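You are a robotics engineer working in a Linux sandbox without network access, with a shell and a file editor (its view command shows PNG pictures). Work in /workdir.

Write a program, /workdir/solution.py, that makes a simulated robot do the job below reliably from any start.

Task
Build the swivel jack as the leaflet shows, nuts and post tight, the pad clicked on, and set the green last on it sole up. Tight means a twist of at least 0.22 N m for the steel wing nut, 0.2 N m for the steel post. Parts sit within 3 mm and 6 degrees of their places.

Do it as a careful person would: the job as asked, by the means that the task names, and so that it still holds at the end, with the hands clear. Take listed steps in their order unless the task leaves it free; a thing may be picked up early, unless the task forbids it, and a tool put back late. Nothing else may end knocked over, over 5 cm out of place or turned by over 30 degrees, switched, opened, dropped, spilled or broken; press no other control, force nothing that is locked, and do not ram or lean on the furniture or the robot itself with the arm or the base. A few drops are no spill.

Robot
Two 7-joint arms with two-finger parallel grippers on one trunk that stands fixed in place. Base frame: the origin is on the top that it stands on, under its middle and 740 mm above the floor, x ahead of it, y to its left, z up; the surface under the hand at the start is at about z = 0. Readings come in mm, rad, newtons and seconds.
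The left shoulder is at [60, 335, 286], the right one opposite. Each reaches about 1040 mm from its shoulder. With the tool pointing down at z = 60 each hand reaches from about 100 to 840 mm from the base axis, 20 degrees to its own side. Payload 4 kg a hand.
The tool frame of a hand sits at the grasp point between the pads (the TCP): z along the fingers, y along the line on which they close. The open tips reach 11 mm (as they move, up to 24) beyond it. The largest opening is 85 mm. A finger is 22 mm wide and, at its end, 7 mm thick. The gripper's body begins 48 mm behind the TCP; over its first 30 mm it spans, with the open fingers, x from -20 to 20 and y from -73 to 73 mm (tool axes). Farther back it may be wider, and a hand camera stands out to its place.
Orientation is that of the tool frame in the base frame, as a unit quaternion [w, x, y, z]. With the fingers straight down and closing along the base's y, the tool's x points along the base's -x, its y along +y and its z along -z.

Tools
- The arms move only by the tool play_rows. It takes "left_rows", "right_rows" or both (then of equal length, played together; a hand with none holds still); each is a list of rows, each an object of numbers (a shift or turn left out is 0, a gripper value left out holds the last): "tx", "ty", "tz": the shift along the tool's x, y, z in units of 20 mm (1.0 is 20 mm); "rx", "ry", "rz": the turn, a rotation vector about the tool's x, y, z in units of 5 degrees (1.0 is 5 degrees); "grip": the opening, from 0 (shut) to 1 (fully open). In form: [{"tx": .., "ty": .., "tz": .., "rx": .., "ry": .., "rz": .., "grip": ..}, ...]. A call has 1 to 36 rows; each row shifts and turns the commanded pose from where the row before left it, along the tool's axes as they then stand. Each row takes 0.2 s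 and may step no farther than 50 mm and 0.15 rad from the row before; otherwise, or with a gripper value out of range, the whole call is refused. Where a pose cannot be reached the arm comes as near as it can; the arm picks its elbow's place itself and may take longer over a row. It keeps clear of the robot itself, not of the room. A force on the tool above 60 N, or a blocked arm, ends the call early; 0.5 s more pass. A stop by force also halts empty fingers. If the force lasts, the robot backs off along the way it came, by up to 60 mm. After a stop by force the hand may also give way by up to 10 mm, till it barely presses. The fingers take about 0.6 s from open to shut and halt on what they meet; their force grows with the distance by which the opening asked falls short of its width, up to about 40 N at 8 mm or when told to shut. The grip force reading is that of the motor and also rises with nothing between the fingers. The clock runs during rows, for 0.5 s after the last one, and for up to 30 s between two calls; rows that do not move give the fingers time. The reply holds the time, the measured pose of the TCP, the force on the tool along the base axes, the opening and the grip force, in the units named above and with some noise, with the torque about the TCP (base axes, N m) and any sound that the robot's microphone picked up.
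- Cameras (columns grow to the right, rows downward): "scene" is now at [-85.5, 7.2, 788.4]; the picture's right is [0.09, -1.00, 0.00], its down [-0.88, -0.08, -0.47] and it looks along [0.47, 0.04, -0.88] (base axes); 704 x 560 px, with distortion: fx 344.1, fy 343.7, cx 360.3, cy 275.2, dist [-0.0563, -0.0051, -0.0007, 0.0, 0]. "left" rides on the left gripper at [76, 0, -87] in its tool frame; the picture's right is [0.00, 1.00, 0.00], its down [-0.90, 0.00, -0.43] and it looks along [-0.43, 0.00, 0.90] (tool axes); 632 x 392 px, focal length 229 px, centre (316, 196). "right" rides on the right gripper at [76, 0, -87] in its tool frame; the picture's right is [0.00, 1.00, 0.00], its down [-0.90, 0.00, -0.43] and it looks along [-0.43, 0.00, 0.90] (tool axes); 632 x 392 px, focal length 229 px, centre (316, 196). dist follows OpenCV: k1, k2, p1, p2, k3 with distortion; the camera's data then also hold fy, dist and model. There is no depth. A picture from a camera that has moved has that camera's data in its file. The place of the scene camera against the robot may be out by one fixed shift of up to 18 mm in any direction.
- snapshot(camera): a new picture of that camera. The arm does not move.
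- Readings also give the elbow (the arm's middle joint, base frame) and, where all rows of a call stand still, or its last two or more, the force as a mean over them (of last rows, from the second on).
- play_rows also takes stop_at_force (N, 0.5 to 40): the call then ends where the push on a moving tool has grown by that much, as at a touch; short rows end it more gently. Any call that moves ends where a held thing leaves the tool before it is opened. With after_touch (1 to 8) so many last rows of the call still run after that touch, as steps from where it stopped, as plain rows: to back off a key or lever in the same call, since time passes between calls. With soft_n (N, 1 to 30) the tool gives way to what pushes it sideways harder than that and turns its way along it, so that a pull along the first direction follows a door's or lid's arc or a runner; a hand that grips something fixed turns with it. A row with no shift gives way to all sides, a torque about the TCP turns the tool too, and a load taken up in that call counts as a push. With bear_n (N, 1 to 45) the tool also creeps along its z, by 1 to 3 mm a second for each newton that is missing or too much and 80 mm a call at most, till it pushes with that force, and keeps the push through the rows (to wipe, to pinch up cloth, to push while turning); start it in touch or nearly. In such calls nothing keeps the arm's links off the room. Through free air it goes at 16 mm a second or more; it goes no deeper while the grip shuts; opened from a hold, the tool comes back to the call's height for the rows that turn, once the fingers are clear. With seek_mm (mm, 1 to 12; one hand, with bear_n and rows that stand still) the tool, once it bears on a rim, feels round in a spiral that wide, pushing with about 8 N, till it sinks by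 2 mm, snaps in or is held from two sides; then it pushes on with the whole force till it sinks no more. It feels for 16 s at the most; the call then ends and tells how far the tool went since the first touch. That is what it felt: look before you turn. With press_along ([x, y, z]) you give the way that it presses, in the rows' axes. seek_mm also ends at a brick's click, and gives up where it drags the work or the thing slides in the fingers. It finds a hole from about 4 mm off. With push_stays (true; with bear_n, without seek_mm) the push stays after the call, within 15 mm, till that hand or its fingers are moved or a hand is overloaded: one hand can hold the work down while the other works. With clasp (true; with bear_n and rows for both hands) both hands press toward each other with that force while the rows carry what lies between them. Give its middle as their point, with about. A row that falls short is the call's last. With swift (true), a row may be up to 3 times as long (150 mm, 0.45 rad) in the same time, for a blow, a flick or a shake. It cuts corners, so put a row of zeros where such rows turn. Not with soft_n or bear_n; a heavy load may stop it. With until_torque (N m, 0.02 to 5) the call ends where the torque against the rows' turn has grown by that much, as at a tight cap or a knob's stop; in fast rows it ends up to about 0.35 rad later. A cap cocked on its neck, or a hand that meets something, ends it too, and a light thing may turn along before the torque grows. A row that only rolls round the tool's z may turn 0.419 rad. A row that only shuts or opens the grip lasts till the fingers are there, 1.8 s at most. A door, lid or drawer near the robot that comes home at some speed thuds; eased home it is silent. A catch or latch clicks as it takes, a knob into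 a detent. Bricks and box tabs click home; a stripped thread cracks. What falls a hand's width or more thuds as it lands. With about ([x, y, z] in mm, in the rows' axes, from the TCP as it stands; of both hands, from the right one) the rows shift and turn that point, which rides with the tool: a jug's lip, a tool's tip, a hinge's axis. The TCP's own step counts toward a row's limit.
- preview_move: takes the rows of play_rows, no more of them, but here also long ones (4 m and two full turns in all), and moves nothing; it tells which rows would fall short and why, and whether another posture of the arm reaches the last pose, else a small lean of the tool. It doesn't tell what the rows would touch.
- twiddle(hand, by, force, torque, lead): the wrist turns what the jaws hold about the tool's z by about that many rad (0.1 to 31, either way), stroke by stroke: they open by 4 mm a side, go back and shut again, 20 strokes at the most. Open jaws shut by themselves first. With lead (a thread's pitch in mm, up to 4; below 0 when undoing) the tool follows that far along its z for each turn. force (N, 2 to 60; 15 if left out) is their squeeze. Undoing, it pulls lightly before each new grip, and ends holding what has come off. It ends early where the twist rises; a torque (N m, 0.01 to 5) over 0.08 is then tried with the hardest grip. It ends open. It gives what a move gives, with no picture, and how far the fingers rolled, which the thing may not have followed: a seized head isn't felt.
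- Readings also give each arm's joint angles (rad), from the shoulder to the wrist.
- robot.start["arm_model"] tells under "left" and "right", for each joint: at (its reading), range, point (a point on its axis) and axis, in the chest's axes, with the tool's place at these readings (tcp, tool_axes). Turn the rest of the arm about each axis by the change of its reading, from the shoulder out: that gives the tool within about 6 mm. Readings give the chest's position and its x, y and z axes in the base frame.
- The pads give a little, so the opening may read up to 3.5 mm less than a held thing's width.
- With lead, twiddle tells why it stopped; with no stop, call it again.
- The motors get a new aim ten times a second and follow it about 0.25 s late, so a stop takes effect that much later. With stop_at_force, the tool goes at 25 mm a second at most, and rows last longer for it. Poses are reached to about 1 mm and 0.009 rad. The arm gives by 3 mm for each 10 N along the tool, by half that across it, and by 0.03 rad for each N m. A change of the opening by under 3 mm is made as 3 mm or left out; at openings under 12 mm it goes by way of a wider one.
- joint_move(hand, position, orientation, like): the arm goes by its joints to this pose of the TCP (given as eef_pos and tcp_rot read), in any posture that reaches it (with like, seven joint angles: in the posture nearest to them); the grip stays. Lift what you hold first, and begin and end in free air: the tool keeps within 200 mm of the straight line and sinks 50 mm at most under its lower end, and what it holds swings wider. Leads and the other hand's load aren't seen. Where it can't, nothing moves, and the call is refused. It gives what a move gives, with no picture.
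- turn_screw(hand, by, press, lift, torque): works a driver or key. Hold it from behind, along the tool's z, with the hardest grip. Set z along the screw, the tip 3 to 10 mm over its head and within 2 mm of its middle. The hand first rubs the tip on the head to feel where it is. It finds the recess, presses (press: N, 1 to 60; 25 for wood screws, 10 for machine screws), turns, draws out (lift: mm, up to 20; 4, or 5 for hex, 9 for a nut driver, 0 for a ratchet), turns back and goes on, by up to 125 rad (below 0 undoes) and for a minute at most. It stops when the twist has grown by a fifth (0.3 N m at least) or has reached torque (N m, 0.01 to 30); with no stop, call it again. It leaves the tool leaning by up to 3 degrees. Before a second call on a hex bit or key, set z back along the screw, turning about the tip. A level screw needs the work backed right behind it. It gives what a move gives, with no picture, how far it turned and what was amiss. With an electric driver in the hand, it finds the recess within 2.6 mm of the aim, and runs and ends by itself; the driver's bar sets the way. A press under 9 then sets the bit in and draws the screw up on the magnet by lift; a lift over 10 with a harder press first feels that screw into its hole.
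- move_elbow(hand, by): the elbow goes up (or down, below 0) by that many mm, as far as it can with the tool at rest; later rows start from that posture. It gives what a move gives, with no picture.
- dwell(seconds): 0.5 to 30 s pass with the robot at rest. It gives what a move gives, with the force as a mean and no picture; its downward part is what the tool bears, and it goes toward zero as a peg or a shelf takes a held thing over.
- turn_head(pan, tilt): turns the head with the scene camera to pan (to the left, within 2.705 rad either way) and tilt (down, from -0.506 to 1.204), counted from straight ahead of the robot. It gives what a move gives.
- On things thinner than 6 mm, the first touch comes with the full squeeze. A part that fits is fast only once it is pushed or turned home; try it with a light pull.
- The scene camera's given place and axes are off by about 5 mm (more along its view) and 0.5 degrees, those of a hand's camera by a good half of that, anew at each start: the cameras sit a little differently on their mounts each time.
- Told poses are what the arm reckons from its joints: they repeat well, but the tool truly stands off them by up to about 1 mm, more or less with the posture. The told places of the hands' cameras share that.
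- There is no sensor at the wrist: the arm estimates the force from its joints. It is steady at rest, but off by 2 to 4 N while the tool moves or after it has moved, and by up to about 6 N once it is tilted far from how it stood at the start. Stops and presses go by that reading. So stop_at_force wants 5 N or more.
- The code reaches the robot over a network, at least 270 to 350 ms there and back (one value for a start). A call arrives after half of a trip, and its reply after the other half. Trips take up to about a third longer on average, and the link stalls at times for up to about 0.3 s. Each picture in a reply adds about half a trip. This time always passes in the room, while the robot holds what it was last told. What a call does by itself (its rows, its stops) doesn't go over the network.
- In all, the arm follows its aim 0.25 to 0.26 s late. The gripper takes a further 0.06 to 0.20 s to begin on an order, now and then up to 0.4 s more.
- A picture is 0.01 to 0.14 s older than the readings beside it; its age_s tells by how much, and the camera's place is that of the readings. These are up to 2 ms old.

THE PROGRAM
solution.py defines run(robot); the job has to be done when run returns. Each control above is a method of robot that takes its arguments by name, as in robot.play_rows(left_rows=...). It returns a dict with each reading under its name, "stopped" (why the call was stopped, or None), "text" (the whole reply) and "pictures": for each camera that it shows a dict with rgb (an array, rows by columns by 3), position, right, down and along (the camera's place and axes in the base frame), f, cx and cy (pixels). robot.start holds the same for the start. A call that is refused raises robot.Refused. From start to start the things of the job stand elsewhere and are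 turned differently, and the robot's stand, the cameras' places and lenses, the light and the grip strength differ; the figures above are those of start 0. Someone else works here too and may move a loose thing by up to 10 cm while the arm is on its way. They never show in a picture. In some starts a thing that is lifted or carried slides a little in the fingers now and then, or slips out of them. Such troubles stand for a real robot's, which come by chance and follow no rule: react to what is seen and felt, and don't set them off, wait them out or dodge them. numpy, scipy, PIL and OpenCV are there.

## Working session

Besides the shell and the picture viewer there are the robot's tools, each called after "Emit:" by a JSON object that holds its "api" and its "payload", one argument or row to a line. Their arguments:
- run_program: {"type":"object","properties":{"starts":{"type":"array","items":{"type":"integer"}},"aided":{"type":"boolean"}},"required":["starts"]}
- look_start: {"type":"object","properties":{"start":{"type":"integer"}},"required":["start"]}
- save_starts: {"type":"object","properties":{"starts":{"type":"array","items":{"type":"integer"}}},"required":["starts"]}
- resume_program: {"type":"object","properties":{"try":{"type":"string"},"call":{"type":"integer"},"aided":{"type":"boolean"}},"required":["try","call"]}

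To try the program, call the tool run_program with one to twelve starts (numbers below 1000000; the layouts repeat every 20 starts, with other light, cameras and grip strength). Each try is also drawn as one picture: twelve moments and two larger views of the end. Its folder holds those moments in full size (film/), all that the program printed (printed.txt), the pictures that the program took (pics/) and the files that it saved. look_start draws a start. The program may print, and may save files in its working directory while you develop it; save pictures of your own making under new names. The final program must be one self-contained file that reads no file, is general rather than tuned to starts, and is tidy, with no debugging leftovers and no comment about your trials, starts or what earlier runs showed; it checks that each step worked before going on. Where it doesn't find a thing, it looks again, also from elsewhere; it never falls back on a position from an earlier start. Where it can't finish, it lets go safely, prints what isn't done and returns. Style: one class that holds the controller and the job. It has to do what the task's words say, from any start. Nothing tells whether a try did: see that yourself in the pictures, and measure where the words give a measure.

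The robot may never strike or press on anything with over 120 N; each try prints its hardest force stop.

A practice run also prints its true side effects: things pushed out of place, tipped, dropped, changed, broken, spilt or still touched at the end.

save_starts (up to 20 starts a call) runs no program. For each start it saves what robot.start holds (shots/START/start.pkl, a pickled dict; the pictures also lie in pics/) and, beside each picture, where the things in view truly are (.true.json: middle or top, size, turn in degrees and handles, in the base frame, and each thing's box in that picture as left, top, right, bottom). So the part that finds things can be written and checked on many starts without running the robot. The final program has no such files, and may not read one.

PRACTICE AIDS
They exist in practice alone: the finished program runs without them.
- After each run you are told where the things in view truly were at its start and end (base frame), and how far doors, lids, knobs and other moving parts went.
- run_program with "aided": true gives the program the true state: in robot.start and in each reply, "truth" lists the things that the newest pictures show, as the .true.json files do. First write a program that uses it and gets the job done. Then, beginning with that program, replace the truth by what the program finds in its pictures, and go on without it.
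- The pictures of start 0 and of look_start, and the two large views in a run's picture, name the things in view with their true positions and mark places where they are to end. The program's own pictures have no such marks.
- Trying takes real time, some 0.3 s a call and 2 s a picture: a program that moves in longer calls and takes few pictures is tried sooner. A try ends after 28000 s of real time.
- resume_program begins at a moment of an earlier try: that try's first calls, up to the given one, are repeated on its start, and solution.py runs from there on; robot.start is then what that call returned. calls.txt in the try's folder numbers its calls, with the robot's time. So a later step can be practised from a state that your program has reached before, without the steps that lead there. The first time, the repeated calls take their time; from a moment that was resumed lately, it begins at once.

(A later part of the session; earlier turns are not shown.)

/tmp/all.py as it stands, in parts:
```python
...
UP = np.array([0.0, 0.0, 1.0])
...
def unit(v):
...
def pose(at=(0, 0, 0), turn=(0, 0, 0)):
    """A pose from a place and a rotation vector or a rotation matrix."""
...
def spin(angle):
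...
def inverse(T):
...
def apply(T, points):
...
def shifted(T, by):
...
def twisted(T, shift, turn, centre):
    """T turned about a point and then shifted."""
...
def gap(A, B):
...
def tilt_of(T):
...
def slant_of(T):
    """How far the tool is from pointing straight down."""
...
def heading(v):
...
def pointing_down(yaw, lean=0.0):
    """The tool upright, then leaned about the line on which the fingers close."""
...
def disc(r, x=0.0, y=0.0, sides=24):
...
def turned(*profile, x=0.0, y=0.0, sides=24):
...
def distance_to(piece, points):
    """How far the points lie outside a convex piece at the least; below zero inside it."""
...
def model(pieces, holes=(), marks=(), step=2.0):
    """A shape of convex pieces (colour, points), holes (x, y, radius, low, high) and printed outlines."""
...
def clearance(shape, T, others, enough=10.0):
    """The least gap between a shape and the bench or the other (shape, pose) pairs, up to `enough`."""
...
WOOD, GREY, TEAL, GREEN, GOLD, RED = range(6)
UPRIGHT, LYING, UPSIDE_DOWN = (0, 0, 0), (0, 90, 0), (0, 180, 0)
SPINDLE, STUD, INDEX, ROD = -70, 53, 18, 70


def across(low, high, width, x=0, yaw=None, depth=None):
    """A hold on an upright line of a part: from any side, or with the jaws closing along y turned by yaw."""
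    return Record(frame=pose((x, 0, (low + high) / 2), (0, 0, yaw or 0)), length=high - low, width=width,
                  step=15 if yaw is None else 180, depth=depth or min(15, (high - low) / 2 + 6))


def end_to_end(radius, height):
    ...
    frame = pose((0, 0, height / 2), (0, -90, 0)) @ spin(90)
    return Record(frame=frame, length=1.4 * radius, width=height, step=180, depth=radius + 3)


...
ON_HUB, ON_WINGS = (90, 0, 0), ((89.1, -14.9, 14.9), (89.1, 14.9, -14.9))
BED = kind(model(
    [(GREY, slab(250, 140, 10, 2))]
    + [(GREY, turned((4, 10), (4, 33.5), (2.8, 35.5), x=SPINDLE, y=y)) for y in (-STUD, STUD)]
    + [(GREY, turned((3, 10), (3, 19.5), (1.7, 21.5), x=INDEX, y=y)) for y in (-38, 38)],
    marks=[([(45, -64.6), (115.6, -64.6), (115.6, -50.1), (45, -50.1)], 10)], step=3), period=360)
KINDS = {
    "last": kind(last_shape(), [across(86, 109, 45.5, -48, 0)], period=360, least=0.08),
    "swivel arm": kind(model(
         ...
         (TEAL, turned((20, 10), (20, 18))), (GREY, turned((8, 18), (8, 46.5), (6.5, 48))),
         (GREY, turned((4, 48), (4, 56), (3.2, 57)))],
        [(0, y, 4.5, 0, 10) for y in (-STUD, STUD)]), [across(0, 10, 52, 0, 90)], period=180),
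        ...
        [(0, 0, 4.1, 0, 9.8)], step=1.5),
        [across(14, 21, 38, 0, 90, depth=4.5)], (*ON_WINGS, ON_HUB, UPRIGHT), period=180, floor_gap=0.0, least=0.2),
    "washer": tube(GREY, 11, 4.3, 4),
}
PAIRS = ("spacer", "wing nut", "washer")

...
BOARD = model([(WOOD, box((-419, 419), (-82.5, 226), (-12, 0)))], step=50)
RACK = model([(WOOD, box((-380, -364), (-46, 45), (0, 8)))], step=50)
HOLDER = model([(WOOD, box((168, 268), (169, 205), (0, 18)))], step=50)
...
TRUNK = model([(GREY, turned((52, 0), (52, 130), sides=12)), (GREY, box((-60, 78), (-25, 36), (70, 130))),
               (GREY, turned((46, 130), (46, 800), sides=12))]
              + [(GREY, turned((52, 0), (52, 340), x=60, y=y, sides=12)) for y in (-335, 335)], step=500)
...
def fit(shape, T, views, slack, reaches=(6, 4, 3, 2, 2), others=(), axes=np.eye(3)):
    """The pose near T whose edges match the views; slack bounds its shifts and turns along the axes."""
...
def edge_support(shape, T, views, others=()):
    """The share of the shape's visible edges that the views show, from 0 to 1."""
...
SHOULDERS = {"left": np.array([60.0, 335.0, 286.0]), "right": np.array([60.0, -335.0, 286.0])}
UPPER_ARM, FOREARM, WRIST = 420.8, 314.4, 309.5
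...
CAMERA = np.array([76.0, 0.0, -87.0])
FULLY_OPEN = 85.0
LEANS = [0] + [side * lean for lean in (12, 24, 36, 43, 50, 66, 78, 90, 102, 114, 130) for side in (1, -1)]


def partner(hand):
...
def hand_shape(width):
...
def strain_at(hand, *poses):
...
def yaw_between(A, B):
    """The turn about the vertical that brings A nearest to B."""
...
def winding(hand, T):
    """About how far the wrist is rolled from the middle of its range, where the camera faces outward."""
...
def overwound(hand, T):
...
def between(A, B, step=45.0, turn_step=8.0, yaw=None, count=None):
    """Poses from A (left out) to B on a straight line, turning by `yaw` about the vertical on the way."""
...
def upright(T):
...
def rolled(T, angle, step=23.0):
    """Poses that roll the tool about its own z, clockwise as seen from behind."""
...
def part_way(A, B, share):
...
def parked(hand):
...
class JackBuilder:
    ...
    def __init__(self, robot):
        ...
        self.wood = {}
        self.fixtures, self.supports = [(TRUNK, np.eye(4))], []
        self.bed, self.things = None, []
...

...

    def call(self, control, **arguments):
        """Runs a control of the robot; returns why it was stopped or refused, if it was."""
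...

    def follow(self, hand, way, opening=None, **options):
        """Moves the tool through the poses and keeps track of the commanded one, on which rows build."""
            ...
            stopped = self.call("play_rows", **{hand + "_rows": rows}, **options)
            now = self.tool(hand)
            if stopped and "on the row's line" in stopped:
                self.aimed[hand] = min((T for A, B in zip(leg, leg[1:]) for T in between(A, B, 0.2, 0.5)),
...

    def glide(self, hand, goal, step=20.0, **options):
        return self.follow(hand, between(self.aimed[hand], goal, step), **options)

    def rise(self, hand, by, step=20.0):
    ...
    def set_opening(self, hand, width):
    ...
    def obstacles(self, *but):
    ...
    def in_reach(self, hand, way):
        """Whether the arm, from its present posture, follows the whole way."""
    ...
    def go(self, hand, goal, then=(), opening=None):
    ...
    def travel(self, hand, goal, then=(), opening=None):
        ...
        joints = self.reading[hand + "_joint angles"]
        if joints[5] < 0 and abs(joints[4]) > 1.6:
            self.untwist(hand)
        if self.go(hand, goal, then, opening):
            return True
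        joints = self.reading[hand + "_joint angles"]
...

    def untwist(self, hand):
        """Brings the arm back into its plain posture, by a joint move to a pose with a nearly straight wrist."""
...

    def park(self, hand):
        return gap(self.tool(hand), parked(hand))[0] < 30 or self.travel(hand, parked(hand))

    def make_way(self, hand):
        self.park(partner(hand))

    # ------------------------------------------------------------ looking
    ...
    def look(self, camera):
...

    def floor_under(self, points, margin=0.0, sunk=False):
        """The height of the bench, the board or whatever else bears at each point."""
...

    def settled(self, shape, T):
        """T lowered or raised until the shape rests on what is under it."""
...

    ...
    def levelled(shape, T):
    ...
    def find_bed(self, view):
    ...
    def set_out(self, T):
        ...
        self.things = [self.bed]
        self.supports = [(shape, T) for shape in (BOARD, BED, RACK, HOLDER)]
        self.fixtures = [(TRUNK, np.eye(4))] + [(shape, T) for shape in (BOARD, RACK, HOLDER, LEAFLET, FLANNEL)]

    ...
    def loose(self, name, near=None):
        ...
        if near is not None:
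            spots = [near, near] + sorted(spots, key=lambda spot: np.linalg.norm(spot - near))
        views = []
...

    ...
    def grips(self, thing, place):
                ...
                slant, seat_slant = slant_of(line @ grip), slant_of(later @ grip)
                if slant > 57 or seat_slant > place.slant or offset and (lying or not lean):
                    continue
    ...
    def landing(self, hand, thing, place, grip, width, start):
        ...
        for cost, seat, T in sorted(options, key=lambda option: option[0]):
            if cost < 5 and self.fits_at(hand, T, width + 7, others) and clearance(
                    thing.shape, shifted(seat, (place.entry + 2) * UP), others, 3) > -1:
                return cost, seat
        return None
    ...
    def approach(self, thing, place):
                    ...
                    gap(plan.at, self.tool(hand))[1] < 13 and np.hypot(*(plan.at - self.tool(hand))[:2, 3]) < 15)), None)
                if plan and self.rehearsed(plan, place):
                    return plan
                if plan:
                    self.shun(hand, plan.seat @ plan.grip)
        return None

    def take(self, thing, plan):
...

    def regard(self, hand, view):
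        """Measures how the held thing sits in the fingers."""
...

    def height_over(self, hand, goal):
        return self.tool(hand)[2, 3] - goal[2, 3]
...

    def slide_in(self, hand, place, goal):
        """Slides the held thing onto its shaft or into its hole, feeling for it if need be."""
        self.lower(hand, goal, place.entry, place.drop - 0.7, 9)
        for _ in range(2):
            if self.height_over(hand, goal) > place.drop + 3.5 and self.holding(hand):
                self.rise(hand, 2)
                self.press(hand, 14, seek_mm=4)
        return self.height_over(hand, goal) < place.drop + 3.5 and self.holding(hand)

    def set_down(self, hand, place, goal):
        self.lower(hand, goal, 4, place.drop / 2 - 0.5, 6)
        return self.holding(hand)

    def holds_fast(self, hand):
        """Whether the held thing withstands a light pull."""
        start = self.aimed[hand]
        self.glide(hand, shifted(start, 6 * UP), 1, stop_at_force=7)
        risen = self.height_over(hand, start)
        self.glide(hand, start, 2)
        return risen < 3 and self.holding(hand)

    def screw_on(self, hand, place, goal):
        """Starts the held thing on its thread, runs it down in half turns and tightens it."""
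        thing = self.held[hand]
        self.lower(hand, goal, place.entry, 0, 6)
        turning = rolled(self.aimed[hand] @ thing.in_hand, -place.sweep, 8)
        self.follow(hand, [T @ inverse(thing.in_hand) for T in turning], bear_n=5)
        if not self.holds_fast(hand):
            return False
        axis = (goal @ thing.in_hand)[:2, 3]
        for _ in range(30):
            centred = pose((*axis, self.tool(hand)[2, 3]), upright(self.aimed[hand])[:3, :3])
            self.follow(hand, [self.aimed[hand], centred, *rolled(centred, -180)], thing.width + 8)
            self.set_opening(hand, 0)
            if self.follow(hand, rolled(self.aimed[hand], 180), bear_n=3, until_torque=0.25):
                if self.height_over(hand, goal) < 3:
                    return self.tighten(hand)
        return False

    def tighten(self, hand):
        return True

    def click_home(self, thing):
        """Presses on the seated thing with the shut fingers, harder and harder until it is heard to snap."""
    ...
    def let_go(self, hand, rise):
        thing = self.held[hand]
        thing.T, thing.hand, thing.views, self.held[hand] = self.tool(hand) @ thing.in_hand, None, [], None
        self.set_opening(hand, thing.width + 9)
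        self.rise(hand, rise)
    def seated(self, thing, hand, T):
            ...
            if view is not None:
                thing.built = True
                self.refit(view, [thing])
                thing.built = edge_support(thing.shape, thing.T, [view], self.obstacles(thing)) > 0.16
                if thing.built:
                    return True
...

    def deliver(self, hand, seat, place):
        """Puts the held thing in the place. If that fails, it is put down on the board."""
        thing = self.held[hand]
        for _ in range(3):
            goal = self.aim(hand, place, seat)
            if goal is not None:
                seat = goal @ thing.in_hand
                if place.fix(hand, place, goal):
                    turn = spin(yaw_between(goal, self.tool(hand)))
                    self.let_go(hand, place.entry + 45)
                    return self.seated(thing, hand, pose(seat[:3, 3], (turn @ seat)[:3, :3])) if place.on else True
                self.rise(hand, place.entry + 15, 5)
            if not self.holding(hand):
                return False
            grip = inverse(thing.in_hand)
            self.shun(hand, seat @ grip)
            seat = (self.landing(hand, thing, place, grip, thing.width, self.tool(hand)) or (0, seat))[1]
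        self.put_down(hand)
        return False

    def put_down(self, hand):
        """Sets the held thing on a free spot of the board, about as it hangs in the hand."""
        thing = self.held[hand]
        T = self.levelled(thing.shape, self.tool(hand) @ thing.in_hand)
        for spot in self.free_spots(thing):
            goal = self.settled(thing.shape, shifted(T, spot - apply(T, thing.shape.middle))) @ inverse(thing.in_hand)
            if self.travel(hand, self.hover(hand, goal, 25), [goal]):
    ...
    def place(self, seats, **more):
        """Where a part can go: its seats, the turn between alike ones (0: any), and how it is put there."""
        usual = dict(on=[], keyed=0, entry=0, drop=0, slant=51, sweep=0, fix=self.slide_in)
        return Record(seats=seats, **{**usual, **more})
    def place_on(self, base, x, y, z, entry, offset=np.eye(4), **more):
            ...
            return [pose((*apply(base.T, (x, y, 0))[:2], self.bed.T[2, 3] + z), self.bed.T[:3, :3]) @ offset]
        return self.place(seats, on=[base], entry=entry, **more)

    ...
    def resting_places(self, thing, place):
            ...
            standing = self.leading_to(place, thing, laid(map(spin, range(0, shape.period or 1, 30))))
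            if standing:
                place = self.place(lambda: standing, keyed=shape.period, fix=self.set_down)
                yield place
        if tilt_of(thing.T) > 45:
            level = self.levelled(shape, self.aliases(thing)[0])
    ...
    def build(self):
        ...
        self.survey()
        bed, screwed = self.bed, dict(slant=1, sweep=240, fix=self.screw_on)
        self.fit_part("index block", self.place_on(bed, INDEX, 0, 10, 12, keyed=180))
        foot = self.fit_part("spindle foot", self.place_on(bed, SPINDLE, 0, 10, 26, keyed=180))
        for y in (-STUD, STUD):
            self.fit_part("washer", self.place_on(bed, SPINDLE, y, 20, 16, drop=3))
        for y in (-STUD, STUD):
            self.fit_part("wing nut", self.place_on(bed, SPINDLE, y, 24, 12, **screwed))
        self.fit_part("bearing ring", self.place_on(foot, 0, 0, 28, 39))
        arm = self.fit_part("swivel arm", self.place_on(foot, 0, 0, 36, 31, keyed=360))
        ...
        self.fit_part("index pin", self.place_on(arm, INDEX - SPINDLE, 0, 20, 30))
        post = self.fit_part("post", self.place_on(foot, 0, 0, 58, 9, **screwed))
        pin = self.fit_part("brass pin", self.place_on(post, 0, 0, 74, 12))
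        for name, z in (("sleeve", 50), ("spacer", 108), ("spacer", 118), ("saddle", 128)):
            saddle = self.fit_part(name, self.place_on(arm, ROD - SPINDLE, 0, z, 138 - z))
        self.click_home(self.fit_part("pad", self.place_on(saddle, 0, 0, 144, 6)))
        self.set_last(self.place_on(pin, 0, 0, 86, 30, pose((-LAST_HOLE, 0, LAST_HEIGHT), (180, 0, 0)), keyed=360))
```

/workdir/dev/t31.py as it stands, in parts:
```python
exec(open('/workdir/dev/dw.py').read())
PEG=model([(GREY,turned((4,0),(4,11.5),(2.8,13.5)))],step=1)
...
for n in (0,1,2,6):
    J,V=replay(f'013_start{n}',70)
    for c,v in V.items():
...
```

View /workdir/view/a.png

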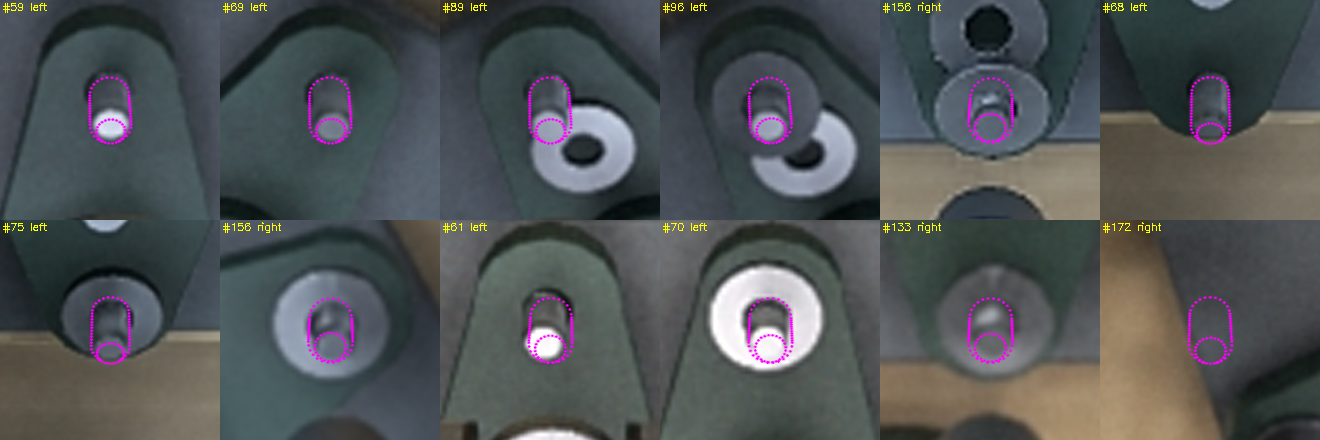

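```bash
cd /workdir; cat > dev/t32.py <<'E'
exec(open('/workdir/dev/dw.py').read())
ims=[]
for n,cs,y in ((0,(59,69,89,96),None),(1,(68,75),None),(2,(61,70),None)):
    J,V=replay(f'013_start{n}',70); vs=[V[c] for c in cs]
    B=fit(BED,J.bed.T,vs,(1.5,1.5,1,.01,.01,.3),(5,3,2,2),J.obstacles(J.bed))
    y=min((-53,53),key=lambda y:np.hypot(*(vs[0].tool-B@pose((SPINDLE,y,0)))[:2,3]))
    print(n,[round(yaw_between(pointing_down(0),v.tool)) for v in vs],rv(B))
    for rt,ch in ((2.8,2),(3,1),(3,2),(3.2,1)):
      PEG=model([(GREY,turned((4,-9),(4,-ch),(rt,0)))],step=1)
      S=B@pose((SPINDLE,y,35)); S2=fit(PEG,S,vs,(2,2,2,.01,.01,.01),(3,2,2))
      print('   ',rt,ch,(inverse(B)@S2)[:3,3],round(edge_support(PEG,S2,vs),2))
      if rt==3 and ch==1: ims+=[overlay(v,[(PEG,S2)],220,pad=2) for v in vs]
sheet(ims,4)
E
python3 dev/t32.py; grep -h "lower " runs/013_start[0126]/log.txt | grep -E " 1[26] " | sed -E 's/\[[^]]*\]//' 
```

```text
0 [180, -150, 150, 150] [250.7  62.8  12.5   0.    0.  -89.9]
    2.8 2 [-69.9  53.8  34.4] 0.4
    3 1 [-69.9  53.8  33.9] 0.35
    3 2 [-69.9  53.7  34.3] 0.44
    3.2 1 [-69.9  53.8  33.9] 0.35
1 [180, 179] [252.4 212.6  12.8  -0.   -0.  -90.3]
    2.8 2 [-70.2 -52.3  34.5] 0.42
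    3 1 [-70.2 -52.3  34.4] 0.38
    3 2 [-70.2 -52.3  34.5] 0.42
    3.2 1 [-70.2 -52.3  34.4] 0.38
2 [180, -180] [300.9 112.2  13.4   0.   -0.  -90.1]
    2.8 2 [-70.   54.3  34.8] 0.5
    3 1 [-70.1  53.3  34.7] 0.29
    3 2 [-70.1  54.2  34.7] 0.52
    3.2 1 [-70.1  53.4  34.7] 0.29
    lower left  16 2.30 9 -> 15.86 
    lower left  16 2.30 9 -> 11.64 
    lower left  16 2.30 9 -> 15.72 
    lower right  12 0 6 -> 9.81 
    lower left  16 2.30 9 -> 15.43 
    lower right  12 0 6 -> 93.30 
    lower right  12 0 6 -> 10.41 
    lower left  16 2.30 9 -> 15.49 
    lower right  12 0 6 -> 11.29 
    lower left  16 2.30 9 -> 12.39 
    lower left  16 2.30 9 -> 13.23 
    lower left  16 2.30 9 -> 12.42 
    lower left  16 2.30 9 -> 2.13 
```

View /workdir/view/a.png

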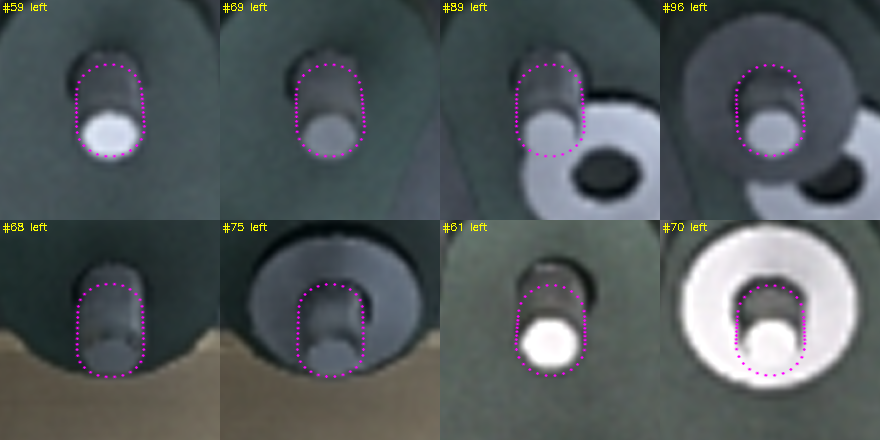

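```bash
cd /workdir; for d in runs/013_start* runs/012_start*; do echo $d; awk '/take </{match($0,/take <[a-z ]+/); n=substr($0,RSTART+6,RLENGTH-7)} /regard/{match($0,/moved \[[^]]*\]/); printf "%s %s %s | ", substr($2,1,1), n, substr($0,RSTART+6,RLENGTH-6)} END{print ""}' $d/log.txt | sed -E 's/ +/ /g' | cut -c1-520; done
```

```text
runs/013_start0
l spindle foot [-0.6 0.1 0.4] | l washer [0.4 0.3 0. ] | l washer [ 1. -0.2 0. ] | l washer [ 0.5 -0.6 0. ] | r wing nut [-0.5 -0.6 -0. ] | 
runs/013_start1
l spindle foot [ 0.5 -0.9 0.6] | l washer [-0. -0.1 0. ] | r wing nut [ 0.4 -0.3 0. ] | r wing nut [0.6 0.5 0. ] | 
runs/013_start2
l spindle foot [-0.1 0.6 0.4] | l washer [0.2 1.1 0.1] | r wing nut [-1.5 0.4 -0. ] | 
runs/013_start3
l spindle foot [0. 0.1 0.1] | l post [-0.8 -0.2 0.1] | 
runs/013_start4
l index block [-0.4 0.1 -0. ] | l spindle foot [-0.3 0.2 0.1] | l bearing ring [0.7 1.9 0.1] | l swivel arm [-0.3 0.6 -0.1] | r sleeve [-0.1 -0.5 0.3] | r spacer [-0.4 -0.7 0. ] | r spacer [-0.5 -0. 0. ] | r saddle [ 0.1 -0.8 0.1] | r pad [1.4 0.3 0.1] | 
runs/013_start5
l spindle foot [-0.7 0.2 0.5] | r post [-0.6 -0.7 0.1] | r brass pin [-0.1 -0.7 0. ] | 
runs/013_start6
l spindle foot [0.6 0.4 0.4] | l washer [ 1. -0. 0.] | l washer [ 0.5 -0.1 0. ] | l washer [-0.1 0.2 -0. ] | l washer [-0.4 0.6 0. ] | 
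runs/013_start8
l index block [-0.4 0.2 -0.1] | l spindle foot [-0.3 0.7 0.2] | l bearing ring [0.3 0.7 0.1] | l swivel arm [-1.3 -0.5 0.6] | l collar [0.4 0.9 0.1] | r index pin [-0. 0.3 0. ] | 
runs/012_start0
l spindle foot [-0.5 0.8 0.6] | l washer [-0.3 0.8 0. ] | 
runs/012_start1
l spindle foot [ 0.4 -0.4 0.5] | l washer [ 0.2 -0.4 0. ] | 
runs/012_start3
l spindle foot [-0.5 0.4 0.3] | l post [-0.2 -0.5 0.1] | r brass pin [ 0.1 -0. 0. ] | 
runs/012_start4
l index block [ 0.7 0.6 -0.1] | l spindle foot [-0.3 0.1 0.4] | l bearing ring [0.6 0.1 0.2] | l swivel arm [-0.6 0.1 0.6] | r spacer [-0.1 -0.5 0. ] | r spacer [-0.5 -0.1 0. ] | r saddle [-0.3 -1.2 0.1] | r pad [-0.4 -0.4 0.1] | 
runs/012_start5

runs/012_start8
l index block [0.1 0.6 0.1] | l spindle foot [-0.6 1.1 -0. ] | l bearing ring [-0.3 0.8 0.1] | l swivel arm [-0.7 1.2 -0.6] | l collar [-0.3 1.3 0.1] | l index pin [-0.3 1.1 0. ] | 
```

```bash
cd /workdir; cat dev/ed.py; cp -r src src_013; cat > /tmp/e1.py <<'E'
exec(open('/workdir/dev/ed.py').read())
# ---- kit
sub(K,'''def across(low, high, width, x=0, yaw=None, depth=None):
    """A hold on an upright line of a part: from any side, or with the jaws closing along y turned by yaw."""
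    return Record(frame=pose((x, 0, (low + high) / 2), (0, 0, yaw or 0)), length=high - low, width=width,
                  step=15 if yaw is None else 180, depth=depth or min(15, (high - low) / 2 + 6))''',
'''def across(low, high, width, x=0, yaw=None, depth=None, slant=57):
    """A hold on an upright line of a part: from any side, or with the jaws closing along y turned by yaw."""
    return Record(frame=pose((x, 0, (low + high) / 2), (0, 0, yaw or 0)), length=high - low, width=width,
                  step=15 if yaw is None else 180, depth=depth or min(15, (high - low) / 2 + 6), slant=slant)''')
sub(K,"step=180, depth=radius + 3)","step=180, depth=radius + 3, slant=57)")
sub(K,"turned((4, 10), (4, 33.5), (2.8, 35.5), x=SPINDLE, y=y)","turned((4, 10), (4, STUD_TOP - 2), (3, STUD_TOP), x=SPINDLE, y=y)")
sub(K,"SPINDLE, STUD, INDEX, ROD = -70, 53, 18, 70","SPINDLE, STUD, INDEX, ROD = -70, 53, 18, 70\nSTUD_TOP, SPINDLE_TOP, LEAD = 34.7, 57, 1.6")
sub(K,"turned((4, 48), (4, 56), (3.2, 57))","turned((4, 48), (4, SPINDLE_TOP - 2), (3, SPINDLE_TOP))")
sub(K,"[across(14, 21, 38, 0, 90, depth=4.5)], (*ON_WINGS, ON_HUB, UPRIGHT), period=180, floor_gap=0.0, least=0.2),",
      "[across(14, 21, 38, 0, 90, depth=4.5, slant=9)], (*ON_WINGS, ON_HUB, UPRIGHT),\n        period=180, floor_gap=0.0, least=0.2),")
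sub(K,"KINDS = {\n","THREAD_TIP = model([(GREY, turned((4, -7), (4, -2), (3, 0)))], marks=[(disc(3)[::2], 0)], step=1)\nKINDS = {\n")
# ---- controller
sub(G,'''    def call(self, control''','''    def force(self, hand):
        return np.array(self.reading[hand + "_wrist_force"])

    def call(self, control''')
span(G,"            now = self.tool(hand)\n            if stopped and \"on the row","    def glide(",'''            stopped = stopped or "out of reach" in self.reading["text"] and "out of reach"
            now = self.tool(hand)
            if stopped and "on the row's line" in stopped:
                self.aimed[hand] = min((T for A, B in zip(leg, leg[1:]) for T in between(A, B, 0.2, 0.5)),
                                       key=lambda T: sum(gap(T, now)))
            elif "bear_n" in options and not stopped:
                drawn = now if "seek_mm" in options else leg[-1]
                self.aimed[hand] = shifted(drawn, ((now - drawn)[2, 3] - GIVE * self.force(hand)[2]) * UP)
            elif stopped or max(gap(leg[-1], now)) > 8:
                self.aimed[hand] = now
            else:
                free = not options and max(gap(leg[0], leg[-1])) > 8
                self.aimed[hand] = part_way(leg[-1], now, 0.4 * free)
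            if stopped:
                return stopped
        return None

''')
sub(E,"FULLY_OPEN = 85.0\n","FULLY_OPEN = 85.0\nGIVE = 0.3  # mm per newton along the tool\n")
sub(G,'''        if joints[5] < 0 and abs(joints[4]) > 1.6:
            self.untwist(hand)
''','''        if joints[5] < 0 and abs(joints[4]) > 1.6:
            self.untwist(hand)
        self.raise_elbow(hand)
''')
sub(G,'''    def untwist(self, hand):''','''    def raise_elbow(self, hand):
        """Lifts an elbow that has swung far to the side. True if it had to."""
        T, elbow = self.tool(hand), self.reading[hand + "_elbow"] - SHOULDERS[hand]
        way = unit(T[:3, 3] - WRIST * T[:3, 2] - SHOULDERS[hand])
        out = elbow - elbow @ way * way
        sunk = np.linalg.norm(out) * np.hypot(*way[:2]) - out[2]
        return sunk > 70 and not self.call("move_elbow", hand=hand, by=float(sunk))

    def untwist(self, hand):''')
sub(G,'''        return gap(self.tool(hand), parked(hand))[0] < 30 or self.travel(hand, parked(hand))

    def make_way(self, hand):
        self.park(partner(hand))
''','''        if gap(self.tool(hand), parked(hand))[0] > 30 and self.travel(hand, parked(hand)):
            self.raise_elbow(hand)

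    def make_way(self, hand):
        self.park(partner(hand))
''')
span(G,"    def floor_under(","    def settled(",'''    def pinpoint(self, hand, shape, T, view, others):
        """The shape's pose near T in this view, and the camera's own share in it.

        That share turns with the hand, so a second view after a quarter turn tells it from the true place.
        """
        start, first, slack = self.aimed[hand], self.tool(hand), (2, 2, 0.01, 0.01, 0.01, 0.01)
        T = fit(shape, T, [view], slack, (4, 3, 2, 2), others())
        sides = [twisted(start, 0, turn * UP, T[:3, 3]) for turn in (90, -90)]
        if not any(self.go(hand, side) for side in sorted(sides, key=lambda side: abs(winding(hand, side)))):
            return T, np.zeros(3)
        second = fit(shape, T, [self.look(hand)], slack, (4, 3, 2, 2), others())
        turn = spin(yaw_between(first, self.tool(hand)))[:2, :2]
        share = np.r_[np.linalg.solve(np.eye(2) - turn, (T - second)[:2, 3]), 0]
        self.go(hand, start)
        return T, share * (np.linalg.norm(share) < 3.5)

    def floor_under(self, points, margin=0.0, sunk=False):
        """The height of the bench, the board or whatever else bears at each point."""
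        level = np.zeros(len(points))
        plates = [(thing.shape, thing.T) for thing in self.things if thing.built and thing.name in PLATES]
        for shape, T in plates + self.fixtures[1:3 if sunk else 4]:
            piece = shape.solids[0]
            local = apply(inverse(T), points) * (1, 1, 0) + piece.corners.mean(0) * UP
            level = np.maximum(level, (distance_to(piece, local) < margin) * (T[2, 3] + piece.corners[:, 2].max()))
        return level

''')
sub(K,'PAIRS = ("spacer", "wing nut", "washer")','PAIRS, PLATES = ("spacer", "wing nut", "washer"), ("bed", "spindle foot", "index block", "swivel arm")')
sub(G,"self.fixtures, self.supports = [(TRUNK, np.eye(4))], []","self.fixtures = [(TRUNK, np.eye(4))]")
sub(G,"        self.supports = [(shape, T) for shape in (BOARD, BED, RACK, HOLDER)]\n","")
# ---- job
sub(H,"spots = [near, near] + sorted(","spots = 2 * [np.r_[near[:2], 15]] + sorted(")
sub(H,"if slant > 57 or seat_slant","if slant > (hold.slant if lying else 57) or seat_slant")
sub(H,'''            if cost < 5 and self.fits_at(hand, T, width + 7, others) and clearance(
                    thing.shape, shifted(seat, (place.entry + 2) * UP), others, 3) > -1:''',
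'''            if cost < 5 and self.fits_at(hand, T, width + 7, others) and clearance(
                    thing.shape, shifted(seat, (place.entry + 2) * UP), others, 3) > -1 and all(
                    clearance(hand_shape(width), S, self.fixtures[:1], 30) > 25 for S in (T, *rolled(T, place.sweep, 45))):''')
sub(H,'''                if plan and self.rehearsed(plan, place):
                    return plan
''','''                if plan and self.rehearsed(plan, place):
                    if place.fine and slant_of(plan.at) < 15:
                        T, share = self.pinpoint(hand, thing.shape, thing.T, view, lambda: self.obstacles(thing))
                        plan.at = shifted(plan.at, (T - thing.T)[:3, 3] - share)
                    return plan
''')
# ---- putting
span(I,"    def regard(","    def height_over(",'''    def carried(self):
        return [(thing.shape, self.tool(hand) @ thing.in_hand) for hand, thing in self.held.items() if thing]

    def regard(self, hand, view):
        """How the held thing is seen to sit in the fingers. If it seems to have slid, it is sought more widely."""
        thing, tool = self.held[hand], self.tool(hand)
        expected, axes = tool @ thing.in_hand, tool[:3, :3]
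        near = fit(thing.shape, expected, [view], (1.5, 1, 0.3, 0.2, 1, 0.3), (6, 4, 3, 2, 2), axes=axes)
        far = fit(thing.shape, expected, [view], (5, 1, 5, 0.2, 8, 0.3), (14, 10, 7, 5, 4, 3, 2, 2), axes=axes)
        slid = edge_support(thing.shape, far, [view]) > 0.05 + 1.2 * edge_support(thing.shape, near, [view])
        return inverse(tool) @ (far if slid else near)

    def move_bed(self, T):
        self.bed.T = T
        for thing in self.things:
            if thing.built and thing is not self.bed:
                thing.T = T @ thing.on_bed

    def refit_bed(self, view):
        """Measures the bed again in a new view. False if it is not there."""
        others = self.obstacles(self.bed) + self.carried()
        level = pose((*self.bed.T[:2, 3], self.fixtures[1][1][2, 3]), (0, 0, heading(self.bed.T[:3, 0])))
        T = fit(BED, level, [view], (1.5, 1.5, 0.3, 0.01, 0.01, 0.3), (5, 3, 2, 2), others)
        if edge_support(BED, T, [view], others) < 0.3:
            far = fit(BED, level, [view], (15, 15, 0.3, 0.01, 0.01, 10), (24, 18, 12, 8, 5, 3, 2, 2), others)
            T = max((T, far), key=lambda T: edge_support(BED, T, [view], others) - 0.06 * (T is far))
        self.move_bed(T)
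        return edge_support(BED, T, [view], others) > 0.2

    def refit(self, view, thing):
        """Measures a built part again where it sits on the bed."""
        if thing is not self.bed:
            thing.T = fit(thing.shape, self.bed.T @ thing.on_bed, [view], (0.4, 0.4, 0.02, 0.01, 0.01, 0.5), (3, 2, 2),
                          self.in_front_of(thing))
            thing.on_bed = inverse(self.bed.T) @ thing.T

    def in_front_of(self, thing):
        return self.carried() + (self.obstacles(thing) if self.knows(thing) else [])

    def find_bed_again(self, hand):
        view = self.look_at(hand, self.bed.T[:3, 3], distance=330)
        T = self.find_bed(view) if view and not self.refit_bed(view) else None
        if T is not None:
            self.move_bed(T @ spin(180 * (gap(T, self.bed.T)[1] > 90)))

    def aim(self, hand, place, seat):
        """Looks at the held thing over its place. Returns the tool's pose that seats it, or None."""
        thing, base = self.held[hand], place.on
        goal = seat @ inverse(thing.in_hand)
        over = self.hover(hand, goal, place.entry + 36)
        if not self.travel(hand, over, [goal, *rolled(goal, place.sweep, 60)]) or not self.holding(hand):
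            return None
        if not base:
            return goal
        view = self.look(hand)
        seen = self.regard(hand, view)
        pinpointed = place.fine and slant_of(goal) < 15
        if pinpointed and (np.array(gap(seen, thing.in_hand)) < (2.5, 4)).all():
            seen = shifted(thing.in_hand, (0, (seen - thing.in_hand)[1, 3], 0))
        thing.in_hand = seen
        if not self.refit_bed(view):
            self.find_bed_again(hand)
            return None
        self.refit(view, base)
        if pinpointed:
            forward = unit(self.tool(hand)[:3, 0] * (1, 1, 0))
            T, share = self.pinpoint(hand, base.shape, base.T, view, lambda: self.in_front_of(base))
            base.T = shifted(T, -(share @ forward) * forward)
        exact = place.seats()[0]
        turn = yaw_between(exact, self.tool(hand) @ thing.in_hand)
        if place.keyed:
            turn = place.keyed * round(turn / place.keyed)
        return pose(exact[:3, 3], (spin(turn) @ exact)[:3, :3]) @ inverse(thing.in_hand) if self.holding(hand) else None

    def centre(self, hand, goal):
        """Takes out what the tool is off sideways from the goal."""
        off = (goal - self.tool(hand))[:3, 3] * (1, 1, 0)
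        if 0.25 < np.linalg.norm(off) < 2:
            self.glide(hand, shifted(self.aimed[hand], off))

    def lower(self, hand, goal, entry, end, force):
        """Lowers the held thing until the tool is `end` above the goal or meets something."""
        if not self.glide(hand, shifted(goal, (entry + 3) * UP), 12):
            off = 0.5 * (goal - self.tool(hand))[:3, 3] * (1, 1, 0)
            inside, last = (shifted(goal, off + z * UP) for z in (max(entry - 4, end), end))
            self.follow(hand, between(self.aimed[hand], inside, 1.2) + between(inside, last, 5), stop_at_force=force)

''')
span(I,"    def slide_in(","    def click_home(",'''    def slide_in(self, hand, place, goal):
        """Slides the held thing onto its shaft or into its hole, feeling for it if need be."""
        self.lower(hand, goal, place.entry, -0.7, 9)
        nearly = min(6, place.entry / 2)
        for _ in range(2):
            if self.height_over(hand, goal) > nearly and self.holding(hand):
                self.rise(hand, 2)
                self.press(hand, 14, seek_mm=4)
        return self.height_over(hand, goal) < nearly and self.holding(hand)

    def slip_over(self, hand, place, goal):
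        """Brings a thin ring just over the stud's tip, from where it slides down by itself."""
        self.lower(hand, goal, place.entry, place.drop, 9)
        self.centre(hand, goal)
        return self.holding(hand)

    def set_down(self, hand, place, goal):
        self.lower(hand, goal, 4, place.drop / 2 - 0.5, 6)
        return self.holding(hand)

    def holds_fast(self, hand):
        """Whether the held thing withstands a light pull."""
        start = self.tool(hand)
        for _ in range(5):
            if self.force(hand)[2] > -7 and self.height_over(hand, start) < 3.5:
                self.rise(hand, 2)
        fast = self.force(hand)[2] < -7 and self.holding(hand)
        self.rise(hand, -self.height_over(hand, start) + GIVE * self.force(hand)[2])
        return fast

    def twist(self, hand):
        """The torque that the fingers were holding, found by opening them."""
        before = self.reading[hand + "_moment"][2]
        self.set_opening(hand, self.held[hand].width + 8)
        return abs(before - self.reading[hand + "_moment"][2])

    def regrip(self, hand, thread):
        """Opens, rolls back by half a turn and grips again. Returns how far the next stroke can go."""
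        thing = self.held[hand]
        start = pose(thread.at, upright(self.aimed[hand])[:3, :3])
        if self.follow(hand, [self.aimed[hand], start, *rolled(start, -180)], thing.width + 8):
            raise RuntimeError(f"the hand could not turn back on the {thing.name}")
        self.raise_elbow(hand)
        start = self.aimed[hand]
        for angle in (180, 165, 195, 150, 210):
            if self.in_reach(hand, [start, *rolled(start, angle, 45), *rolled(start @ spin(angle), -180, 45)]):
                self.set_opening(hand, 0)
                return angle
        raise RuntimeError(f"the hand could not turn the {thing.name}")

    def wind(self, hand, thread, angle, step, **options):
        """Turns the gripped thing clockwise along its thread. Returns the part of the angle that is left."""
        start, first = self.aimed[hand], self.tool(hand)
        turns = rolled(start, angle, step)
        sinking = np.linspace(0, -LEAD * angle / 360, len(turns) + 1)[1:]
        self.follow(hand, [shifted(T, z * UP) for T, z in zip(turns, sinking)], **options)
        done = (90 - yaw_between(first, self.tool(hand))) % 360 - 90
        thread.at[2] = max(thread.at[2] - LEAD * done / 360, thread.lowest)
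        if done > 140:
            thread.at[:2] += 0.4 * ((first + self.tool(hand))[:2, 3] / 2 - thread.at[:2])
        return angle - done

    def screw_on(self, hand, place, goal):
        """Starts the held thing on its thread, runs it down in half turns and tightens it."""
        thing = self.held[hand]
        self.lower(hand, goal, place.entry, 0, 7)
        for attempt in range(3):
            turning = rolled(self.aimed[hand] @ thing.in_hand, -place.sweep, 10)
            if self.follow(hand, [T @ inverse(thing.in_hand) for T in turning], bear_n=5):
                return False
            thread = Record(at=np.r_[(goal @ thing.in_hand)[:2, 3], self.tool(hand)[2, 3]], lowest=goal[2, 3] - 0.5)
            if self.holds_fast(hand):
                return self.tighten(hand, thread)
            if attempt == 2 or not self.holding(hand):
                return False
            self.regrip(hand, thread)
        return False

    def tighten(self, hand, thread):
        return True

''')
sub(I,'''        thing.T, thing.hand, thing.views, self.held[hand] = self.tool(hand) @ thing.in_hand, None, [], None
''','''        thing.T = self.settled(thing.shape, self.levelled(thing.shape, self.tool(hand) @ thing.in_hand))
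        thing.hand, thing.views, self.held[hand] = None, [], None
''')
sub(I,'''                thing.built = True
                self.refit(view, [thing])
''','''                thing.built = True
                self.refit_bed(view)
                self.refit(view, thing)
''')
span(I,"    def deliver(","    def put_down(",'''    def deliver(self, hand, seat, place):
        """Puts the held thing in the place. If that fails, it is put down on the board."""
        thing = self.held[hand]
        for _ in range(3):
            goal = self.aim(hand, place, seat)
            if goal is not None:
                seat = goal @ thing.in_hand
                if slant_of(goal) > place.slant + 5:
                    break
                if place.fix(hand, place, goal):
                    turn = spin(yaw_between(goal, self.tool(hand)))
                    self.let_go(hand, place.entry - place.drop + 45)
                    return self.seated(thing, hand, pose(seat[:3, 3], (turn @ seat)[:3, :3])) if place.on else True
                self.rise(hand, place.entry + 15, 5)
                if place.fine:
                    break
            if not self.holding(hand):
                break
            grip = inverse(thing.in_hand)
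            self.shun(hand, seat @ grip)
            seat = (self.landing(hand, thing, place, grip, thing.width, self.tool(hand)) or (0, seat))[1]
        if self.holding(hand):
            self.put_down(hand)
        return False

''')
sub(I,"usual = dict(on=[], keyed=0, entry=0, drop=0, slant=51, sweep=0, fix=self.slide_in)","usual = dict(on=None, keyed=0, entry=0, drop=0, slant=51, sweep=0, fine=False, fix=self.slide_in)")
sub(I,"return self.place(seats, on=[base], entry=entry, **more)",'''return self.place(seats, on=base, entry=entry, **more)

    def thread_tip(self, base, *at):
        T = base.T @ pose(at)
        return Record(name="thread", shape=THREAD_TIP, T=T, on_bed=inverse(self.bed.T) @ T)''')
sub(I,'''            if standing:
                place = self.place(lambda: standing, keyed=shape.period, fix=self.set_down)
                yield place
''','''            if standing and thing.name == "wing nut" and tilt_of(thing.T) > 45:
                for lean in (24, 33):  # it is let go leaning on its rim, and tips upright
                    leaning = [self.settled(shape, T @ pose(turn=(lean, 0, 0))) for T in standing]
                    place = self.place(lambda seats=leaning: seats, keyed=180, drop=3, slant=93 - lean, fix=self.set_down)
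                    yield place
            elif standing:
                place = self.place(lambda: standing, keyed=shape.period, fix=self.set_down)
                yield place
''')
sub(B,'''        bed, screwed = self.bed, dict(slant=1, sweep=240, fix=self.screw_on)''','''        bed, screwed = self.bed, dict(slant=1, sweep=180, fine=True, fix=self.screw_on)''')
sub(B,'''        for y in (-STUD, STUD):
            self.fit_part("washer", self.place_on(bed, SPINDLE, y, 20, 16, drop=3))
        for y in (-STUD, STUD):
            self.fit_part("wing nut", self.place_on(bed, SPINDLE, y, 24, 12, **screwed))
''','''        studs = [self.thread_tip(bed, SPINDLE, y, STUD_TOP) for y in (-STUD, STUD)]
        for stud in studs:
            self.fit_part("washer", self.place_on(stud, 0, 0, 20, 15, drop=12.7, fine=True, fix=self.slip_over))
        for stud in studs:
            self.fit_part("wing nut", self.place_on(stud, 0, 0, 24, 11, **screwed))
''')
sub(B,'self.place_on(foot, 0, 0, 58, 9, **screwed)','self.place_on(self.thread_tip(foot, 0, 0, SPINDLE_TOP), 0, 0, 58, 9, **screwed)')
sub(B,'self.place_on(post, 0, 0, 74, 12)','self.place_on(post, 0, 0, 74, 12, fine=True)')
sub(B,'self.place_on(saddle, 0, 0, 144, 6)','self.place_on(saddle, 0, 0, 144, 6, fine=True)')
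E
python3 /tmp/e1.py; cat > dev/t33.py <<'E'
exec(open('/workdir/dev/dw.py').read())
for z in (250,330,400):
  for x in (380,450,520,590):
    row=[]
    for y in (-40,30,100,170):
        best=[]
        for yaw in (0,180):
            T=pose((x,y,z),(-90,0,0))@spin(yaw)@pose((45,0,-55))
            g=min(strain_at('left',T@pose((-48,0,104),(0,180,0))@spin(a))+overwound('left',T@pose((-48,0,104),(0,180,0))@spin(a)) for a in (0,180))
            t=min(strain_at('right',T@pose((-40,0,14),(0,0,a))) for a in (0,180)); best.append((g,t))
        row.append('%.1f/%.1f'%min(best,key=sum))
    print(z,x,row)
E
python3 dev/t33.py
```

```text
def sub(f,a,b,n=1):
    f='/workdir/'+f; s=open(f).read(); assert s.count(a)>=1,(f,a); assert n!=1 or s.count(a)==1,(f,a,s.count(a)); open(f,'w').write(s.replace(a,b))
def span(f,a,b,new):
    f='/workdir/'+f; s=open(f).read(); i=s.index(a); j=s.index(b,i) if b else len(s); open(f,'w').write(s[:i]+new+s[j:])
A,K,C,D,E,G,H,I,B=('src/'+n+'.py' for n in 'a_geo b_kit c_vis d_find e_arm g_class h_job i_put k_build'.split())
250 380 ['0.2/0.0', '0.0/0.3', '0.0/0.0', '0.1/0.0']
250 450 ['0.3/0.1', '0.1/0.3', '0.1/0.0', '0.1/0.0']
250 520 ['0.2/0.1', '0.1/0.2', '0.1/0.0', '0.1/0.0']
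250 590 ['0.1/0.1', '0.1/0.1', '0.1/0.1', '0.1/0.0']
330 380 ['0.2/0.1', '0.1/0.3', '0.1/0.0', '0.1/0.0']
330 450 ['0.3/0.1', '0.1/0.3', '0.1/0.0', '0.1/0.0']
330 520 ['0.2/0.1', '0.1/0.2', '0.1/0.0', '0.1/0.0']
330 590 ['0.1/0.1', '0.1/0.1', '0.1/0.1', '0.2/0.0']
400 380 ['0.3/0.1', '0.1/0.3', '0.1/0.0', '0.2/0.0']
400 450 ['0.3/0.1', '0.1/0.3', '0.1/0.0', '0.2/0.0']
400 520 ['0.2/0.1', '0.1/0.2', '0.1/0.1', '0.2/0.0']
400 590 ['0.1/0.1', '0.1/0.1', '0.1/0.1', '0.3/0.0']
```

```bash
cd /workdir; cat dev/fake.py dev/s_full.py; ls /tmp/state_*.pkl; ls runs/013_start0/state* runs/013_start6/state*; python3 -c "
import json;d=json.load(open('shots/0/pics/'+sorted(__import__('os').listdir('shots/0/pics'))[0].split('_')[0]+'_scene.true.json'));print([t for t in d['things'] if 'nut' in t['name']][0], d.keys())"
```

```text
import sys,os,pickle,glob
os.makedirs('/tmp/fk',exist_ok=True); os.chdir('/tmp/fk')
exec(compile(open('/workdir/solution.py').read(),'/workdir/solution.py','exec'))
class Fake:
    class Refused(Exception): pass
    def __init__(s,n):
        s.start=pickle.load(open(f'/workdir/shots/{n}/start.pkl','rb')); s.r={k:v for k,v in s.start.items() if k!='pictures'}; s.r['text']=''; s.r['stopped']=None
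        s.T={h:pose(s.r[h+'_eef_pos'],Rotation.from_quat(np.roll(s.r[h+'_tcp_rot'],-1)).as_matrix()) for h in HANDS}
    def out(s):
        for h in HANDS: s.r[h+'_eef_pos']=s.T[h][:3,3].round(1).tolist(); s.r[h+'_tcp_rot']=np.roll(Rotation.from_matrix(s.T[h][:3,:3]).as_quat(),1).tolist()
        return dict(s.r)
    def play_rows(s,**k):
        for h in HANDS:
            for r in k.get(h+'_rows',()):
                d=np.array([r.get(a,0) for a in ('tx','ty','tz','rx','ry','rz')]); assert np.linalg.norm(d[:3])<=2.5 and (np.linalg.norm(d[3:])<=1.718 or abs(d[5])<4.8 and np.abs(d[3:5]).max()<1e-3),d
                s.T[h]=s.T[h]@pose(d[:3]*20,d[3:]*5); s.r['time_s']+=.2
                if 'grip' in r: s.r[h+'_gripper_width']=r['grip']*85 or (JJ.held[h].width if JJ.held[h] else s.w)
        s.r['time_s']+=.85; o=s.out(); o['heard']='snap'
        if 'until_torque' in k: o['stopped']='torque'
        return o
    def preview_move(s,**k): return dict(text='every row is in reach')
    def snapshot(s,camera): return dict(pictures=s.start['pictures'],text='')
    def joint_move(s,hand,position,orientation,like): s.T[hand]=pose(position,Rotation.from_quat(np.roll(orientation,-1)).as_matrix()); return s.out()
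    def __getattr__(s,n): return lambda **k: s.out()
fit=lambda shape,T,*a,**k:T
edge_support=lambda *a,**k:.5
def survey(J):
    global JJ; JJ=J; restore(J,pickle.load(open(STATE.replace('N',str(N)),'rb'))); print('missing',J.missing())
_loose=JackBuilder.loose
def loose(J,name,near=None):
    if not any(t.name==name and not t.built for t in J.things):
        c=[t for t in TRUTH(N) if NAMES.get(t["name"])==name]; sh=KINDS[name]; print("adding",name)
        p=c[0]["centre"] if c else (330,-200,0); J.things.append(Record(name=name,shape=sh,T=J.settled(sh,pose(p,LYING if c and c[0]["tilt"]>80 else (0,0,0))@pose(-sh.middle)),score=.3,hand=None,built=False,views=[]))
    return _loose(J,name,near)
JackBuilder.loose=loose
import json
exec([l for l in open("/workdir/dev/dw.py") if l.startswith("NAMES")][0])
TRUTH=lambda n:[x for f in glob.glob(f"/workdir/shots/{n}/pics/*.true.json") for x in json.load(open(f))["things"]]
JackBuilder.survey=survey; JackBuilder.review=lambda *a:None
_take=JackBuilder.take
def take(J,t,p): J.robot.r.w=p.width; r=_take(J,t,p); J.robot.r.w=57; return r
JackBuilder.take=take
_go=JackBuilder.go
def go(J,hand,goal,then=(),opening=None):
    r=_go(J,hand,goal,then,opening)
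    if not r and os.environ.get('DBG'):
        a=J.aimed[hand]; print('NO ROUTE',hand,rv(a),rv(goal),'ends',J.room(hand,a,30),J.room(hand,goal,30),strain_at(hand,goal))
        for h in (0,max(a[2,3],goal[2,3])+70,max(a[2,3],goal[2,3])+180):
            print('  ',round(h),[(round(float(strain_at(hand,T)),1),round(J.room(hand,T,21))) for T in course(hand,a,goal,h,0)])
    return r
JackBuilder.go=go
STATE=sys.argv[1]
JackBuilder.holds_fast=lambda *a:True
for n in map(int,sys.argv[2:]): N=n; print('layout',n); run(Fake(n)); os.system(f'cp log.txt log{n}.txt; grep -E "FAILED|Error|^end|untwist|shun|put_down|take.*False" log.txt')
def script(J,P): J.build()
/tmp/state_1.pkl
/tmp/state_11.pkl
/tmp/state_2.pkl
/tmp/state_3.pkl
/tmp/state_4.pkl
/tmp/state_5.pkl
/tmp/state_7.pkl
/tmp/state_8.pkl
runs/013_start0/state_182.pkl
runs/013_start0/state_34.pkl
runs/013_start0/state_49.pkl
runs/013_start0/state_96.pkl
runs/013_start6/state_106.pkl
runs/013_start6/state_170.pkl
runs/013_start6/state_34.pkl
runs/013_start6/state_49.pkl
{'name': 'steel wing nut', 'centre': [184.0, -101.0, 21.0], 'size': [38.0, 17.0, 21.0], 'yaw': 176.0, 'tilt': 90, 'foot_top_z': [12.0, 29.0], 'box': [415, 322, 425, 339]} dict_keys(['time_s', 'things'])
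```

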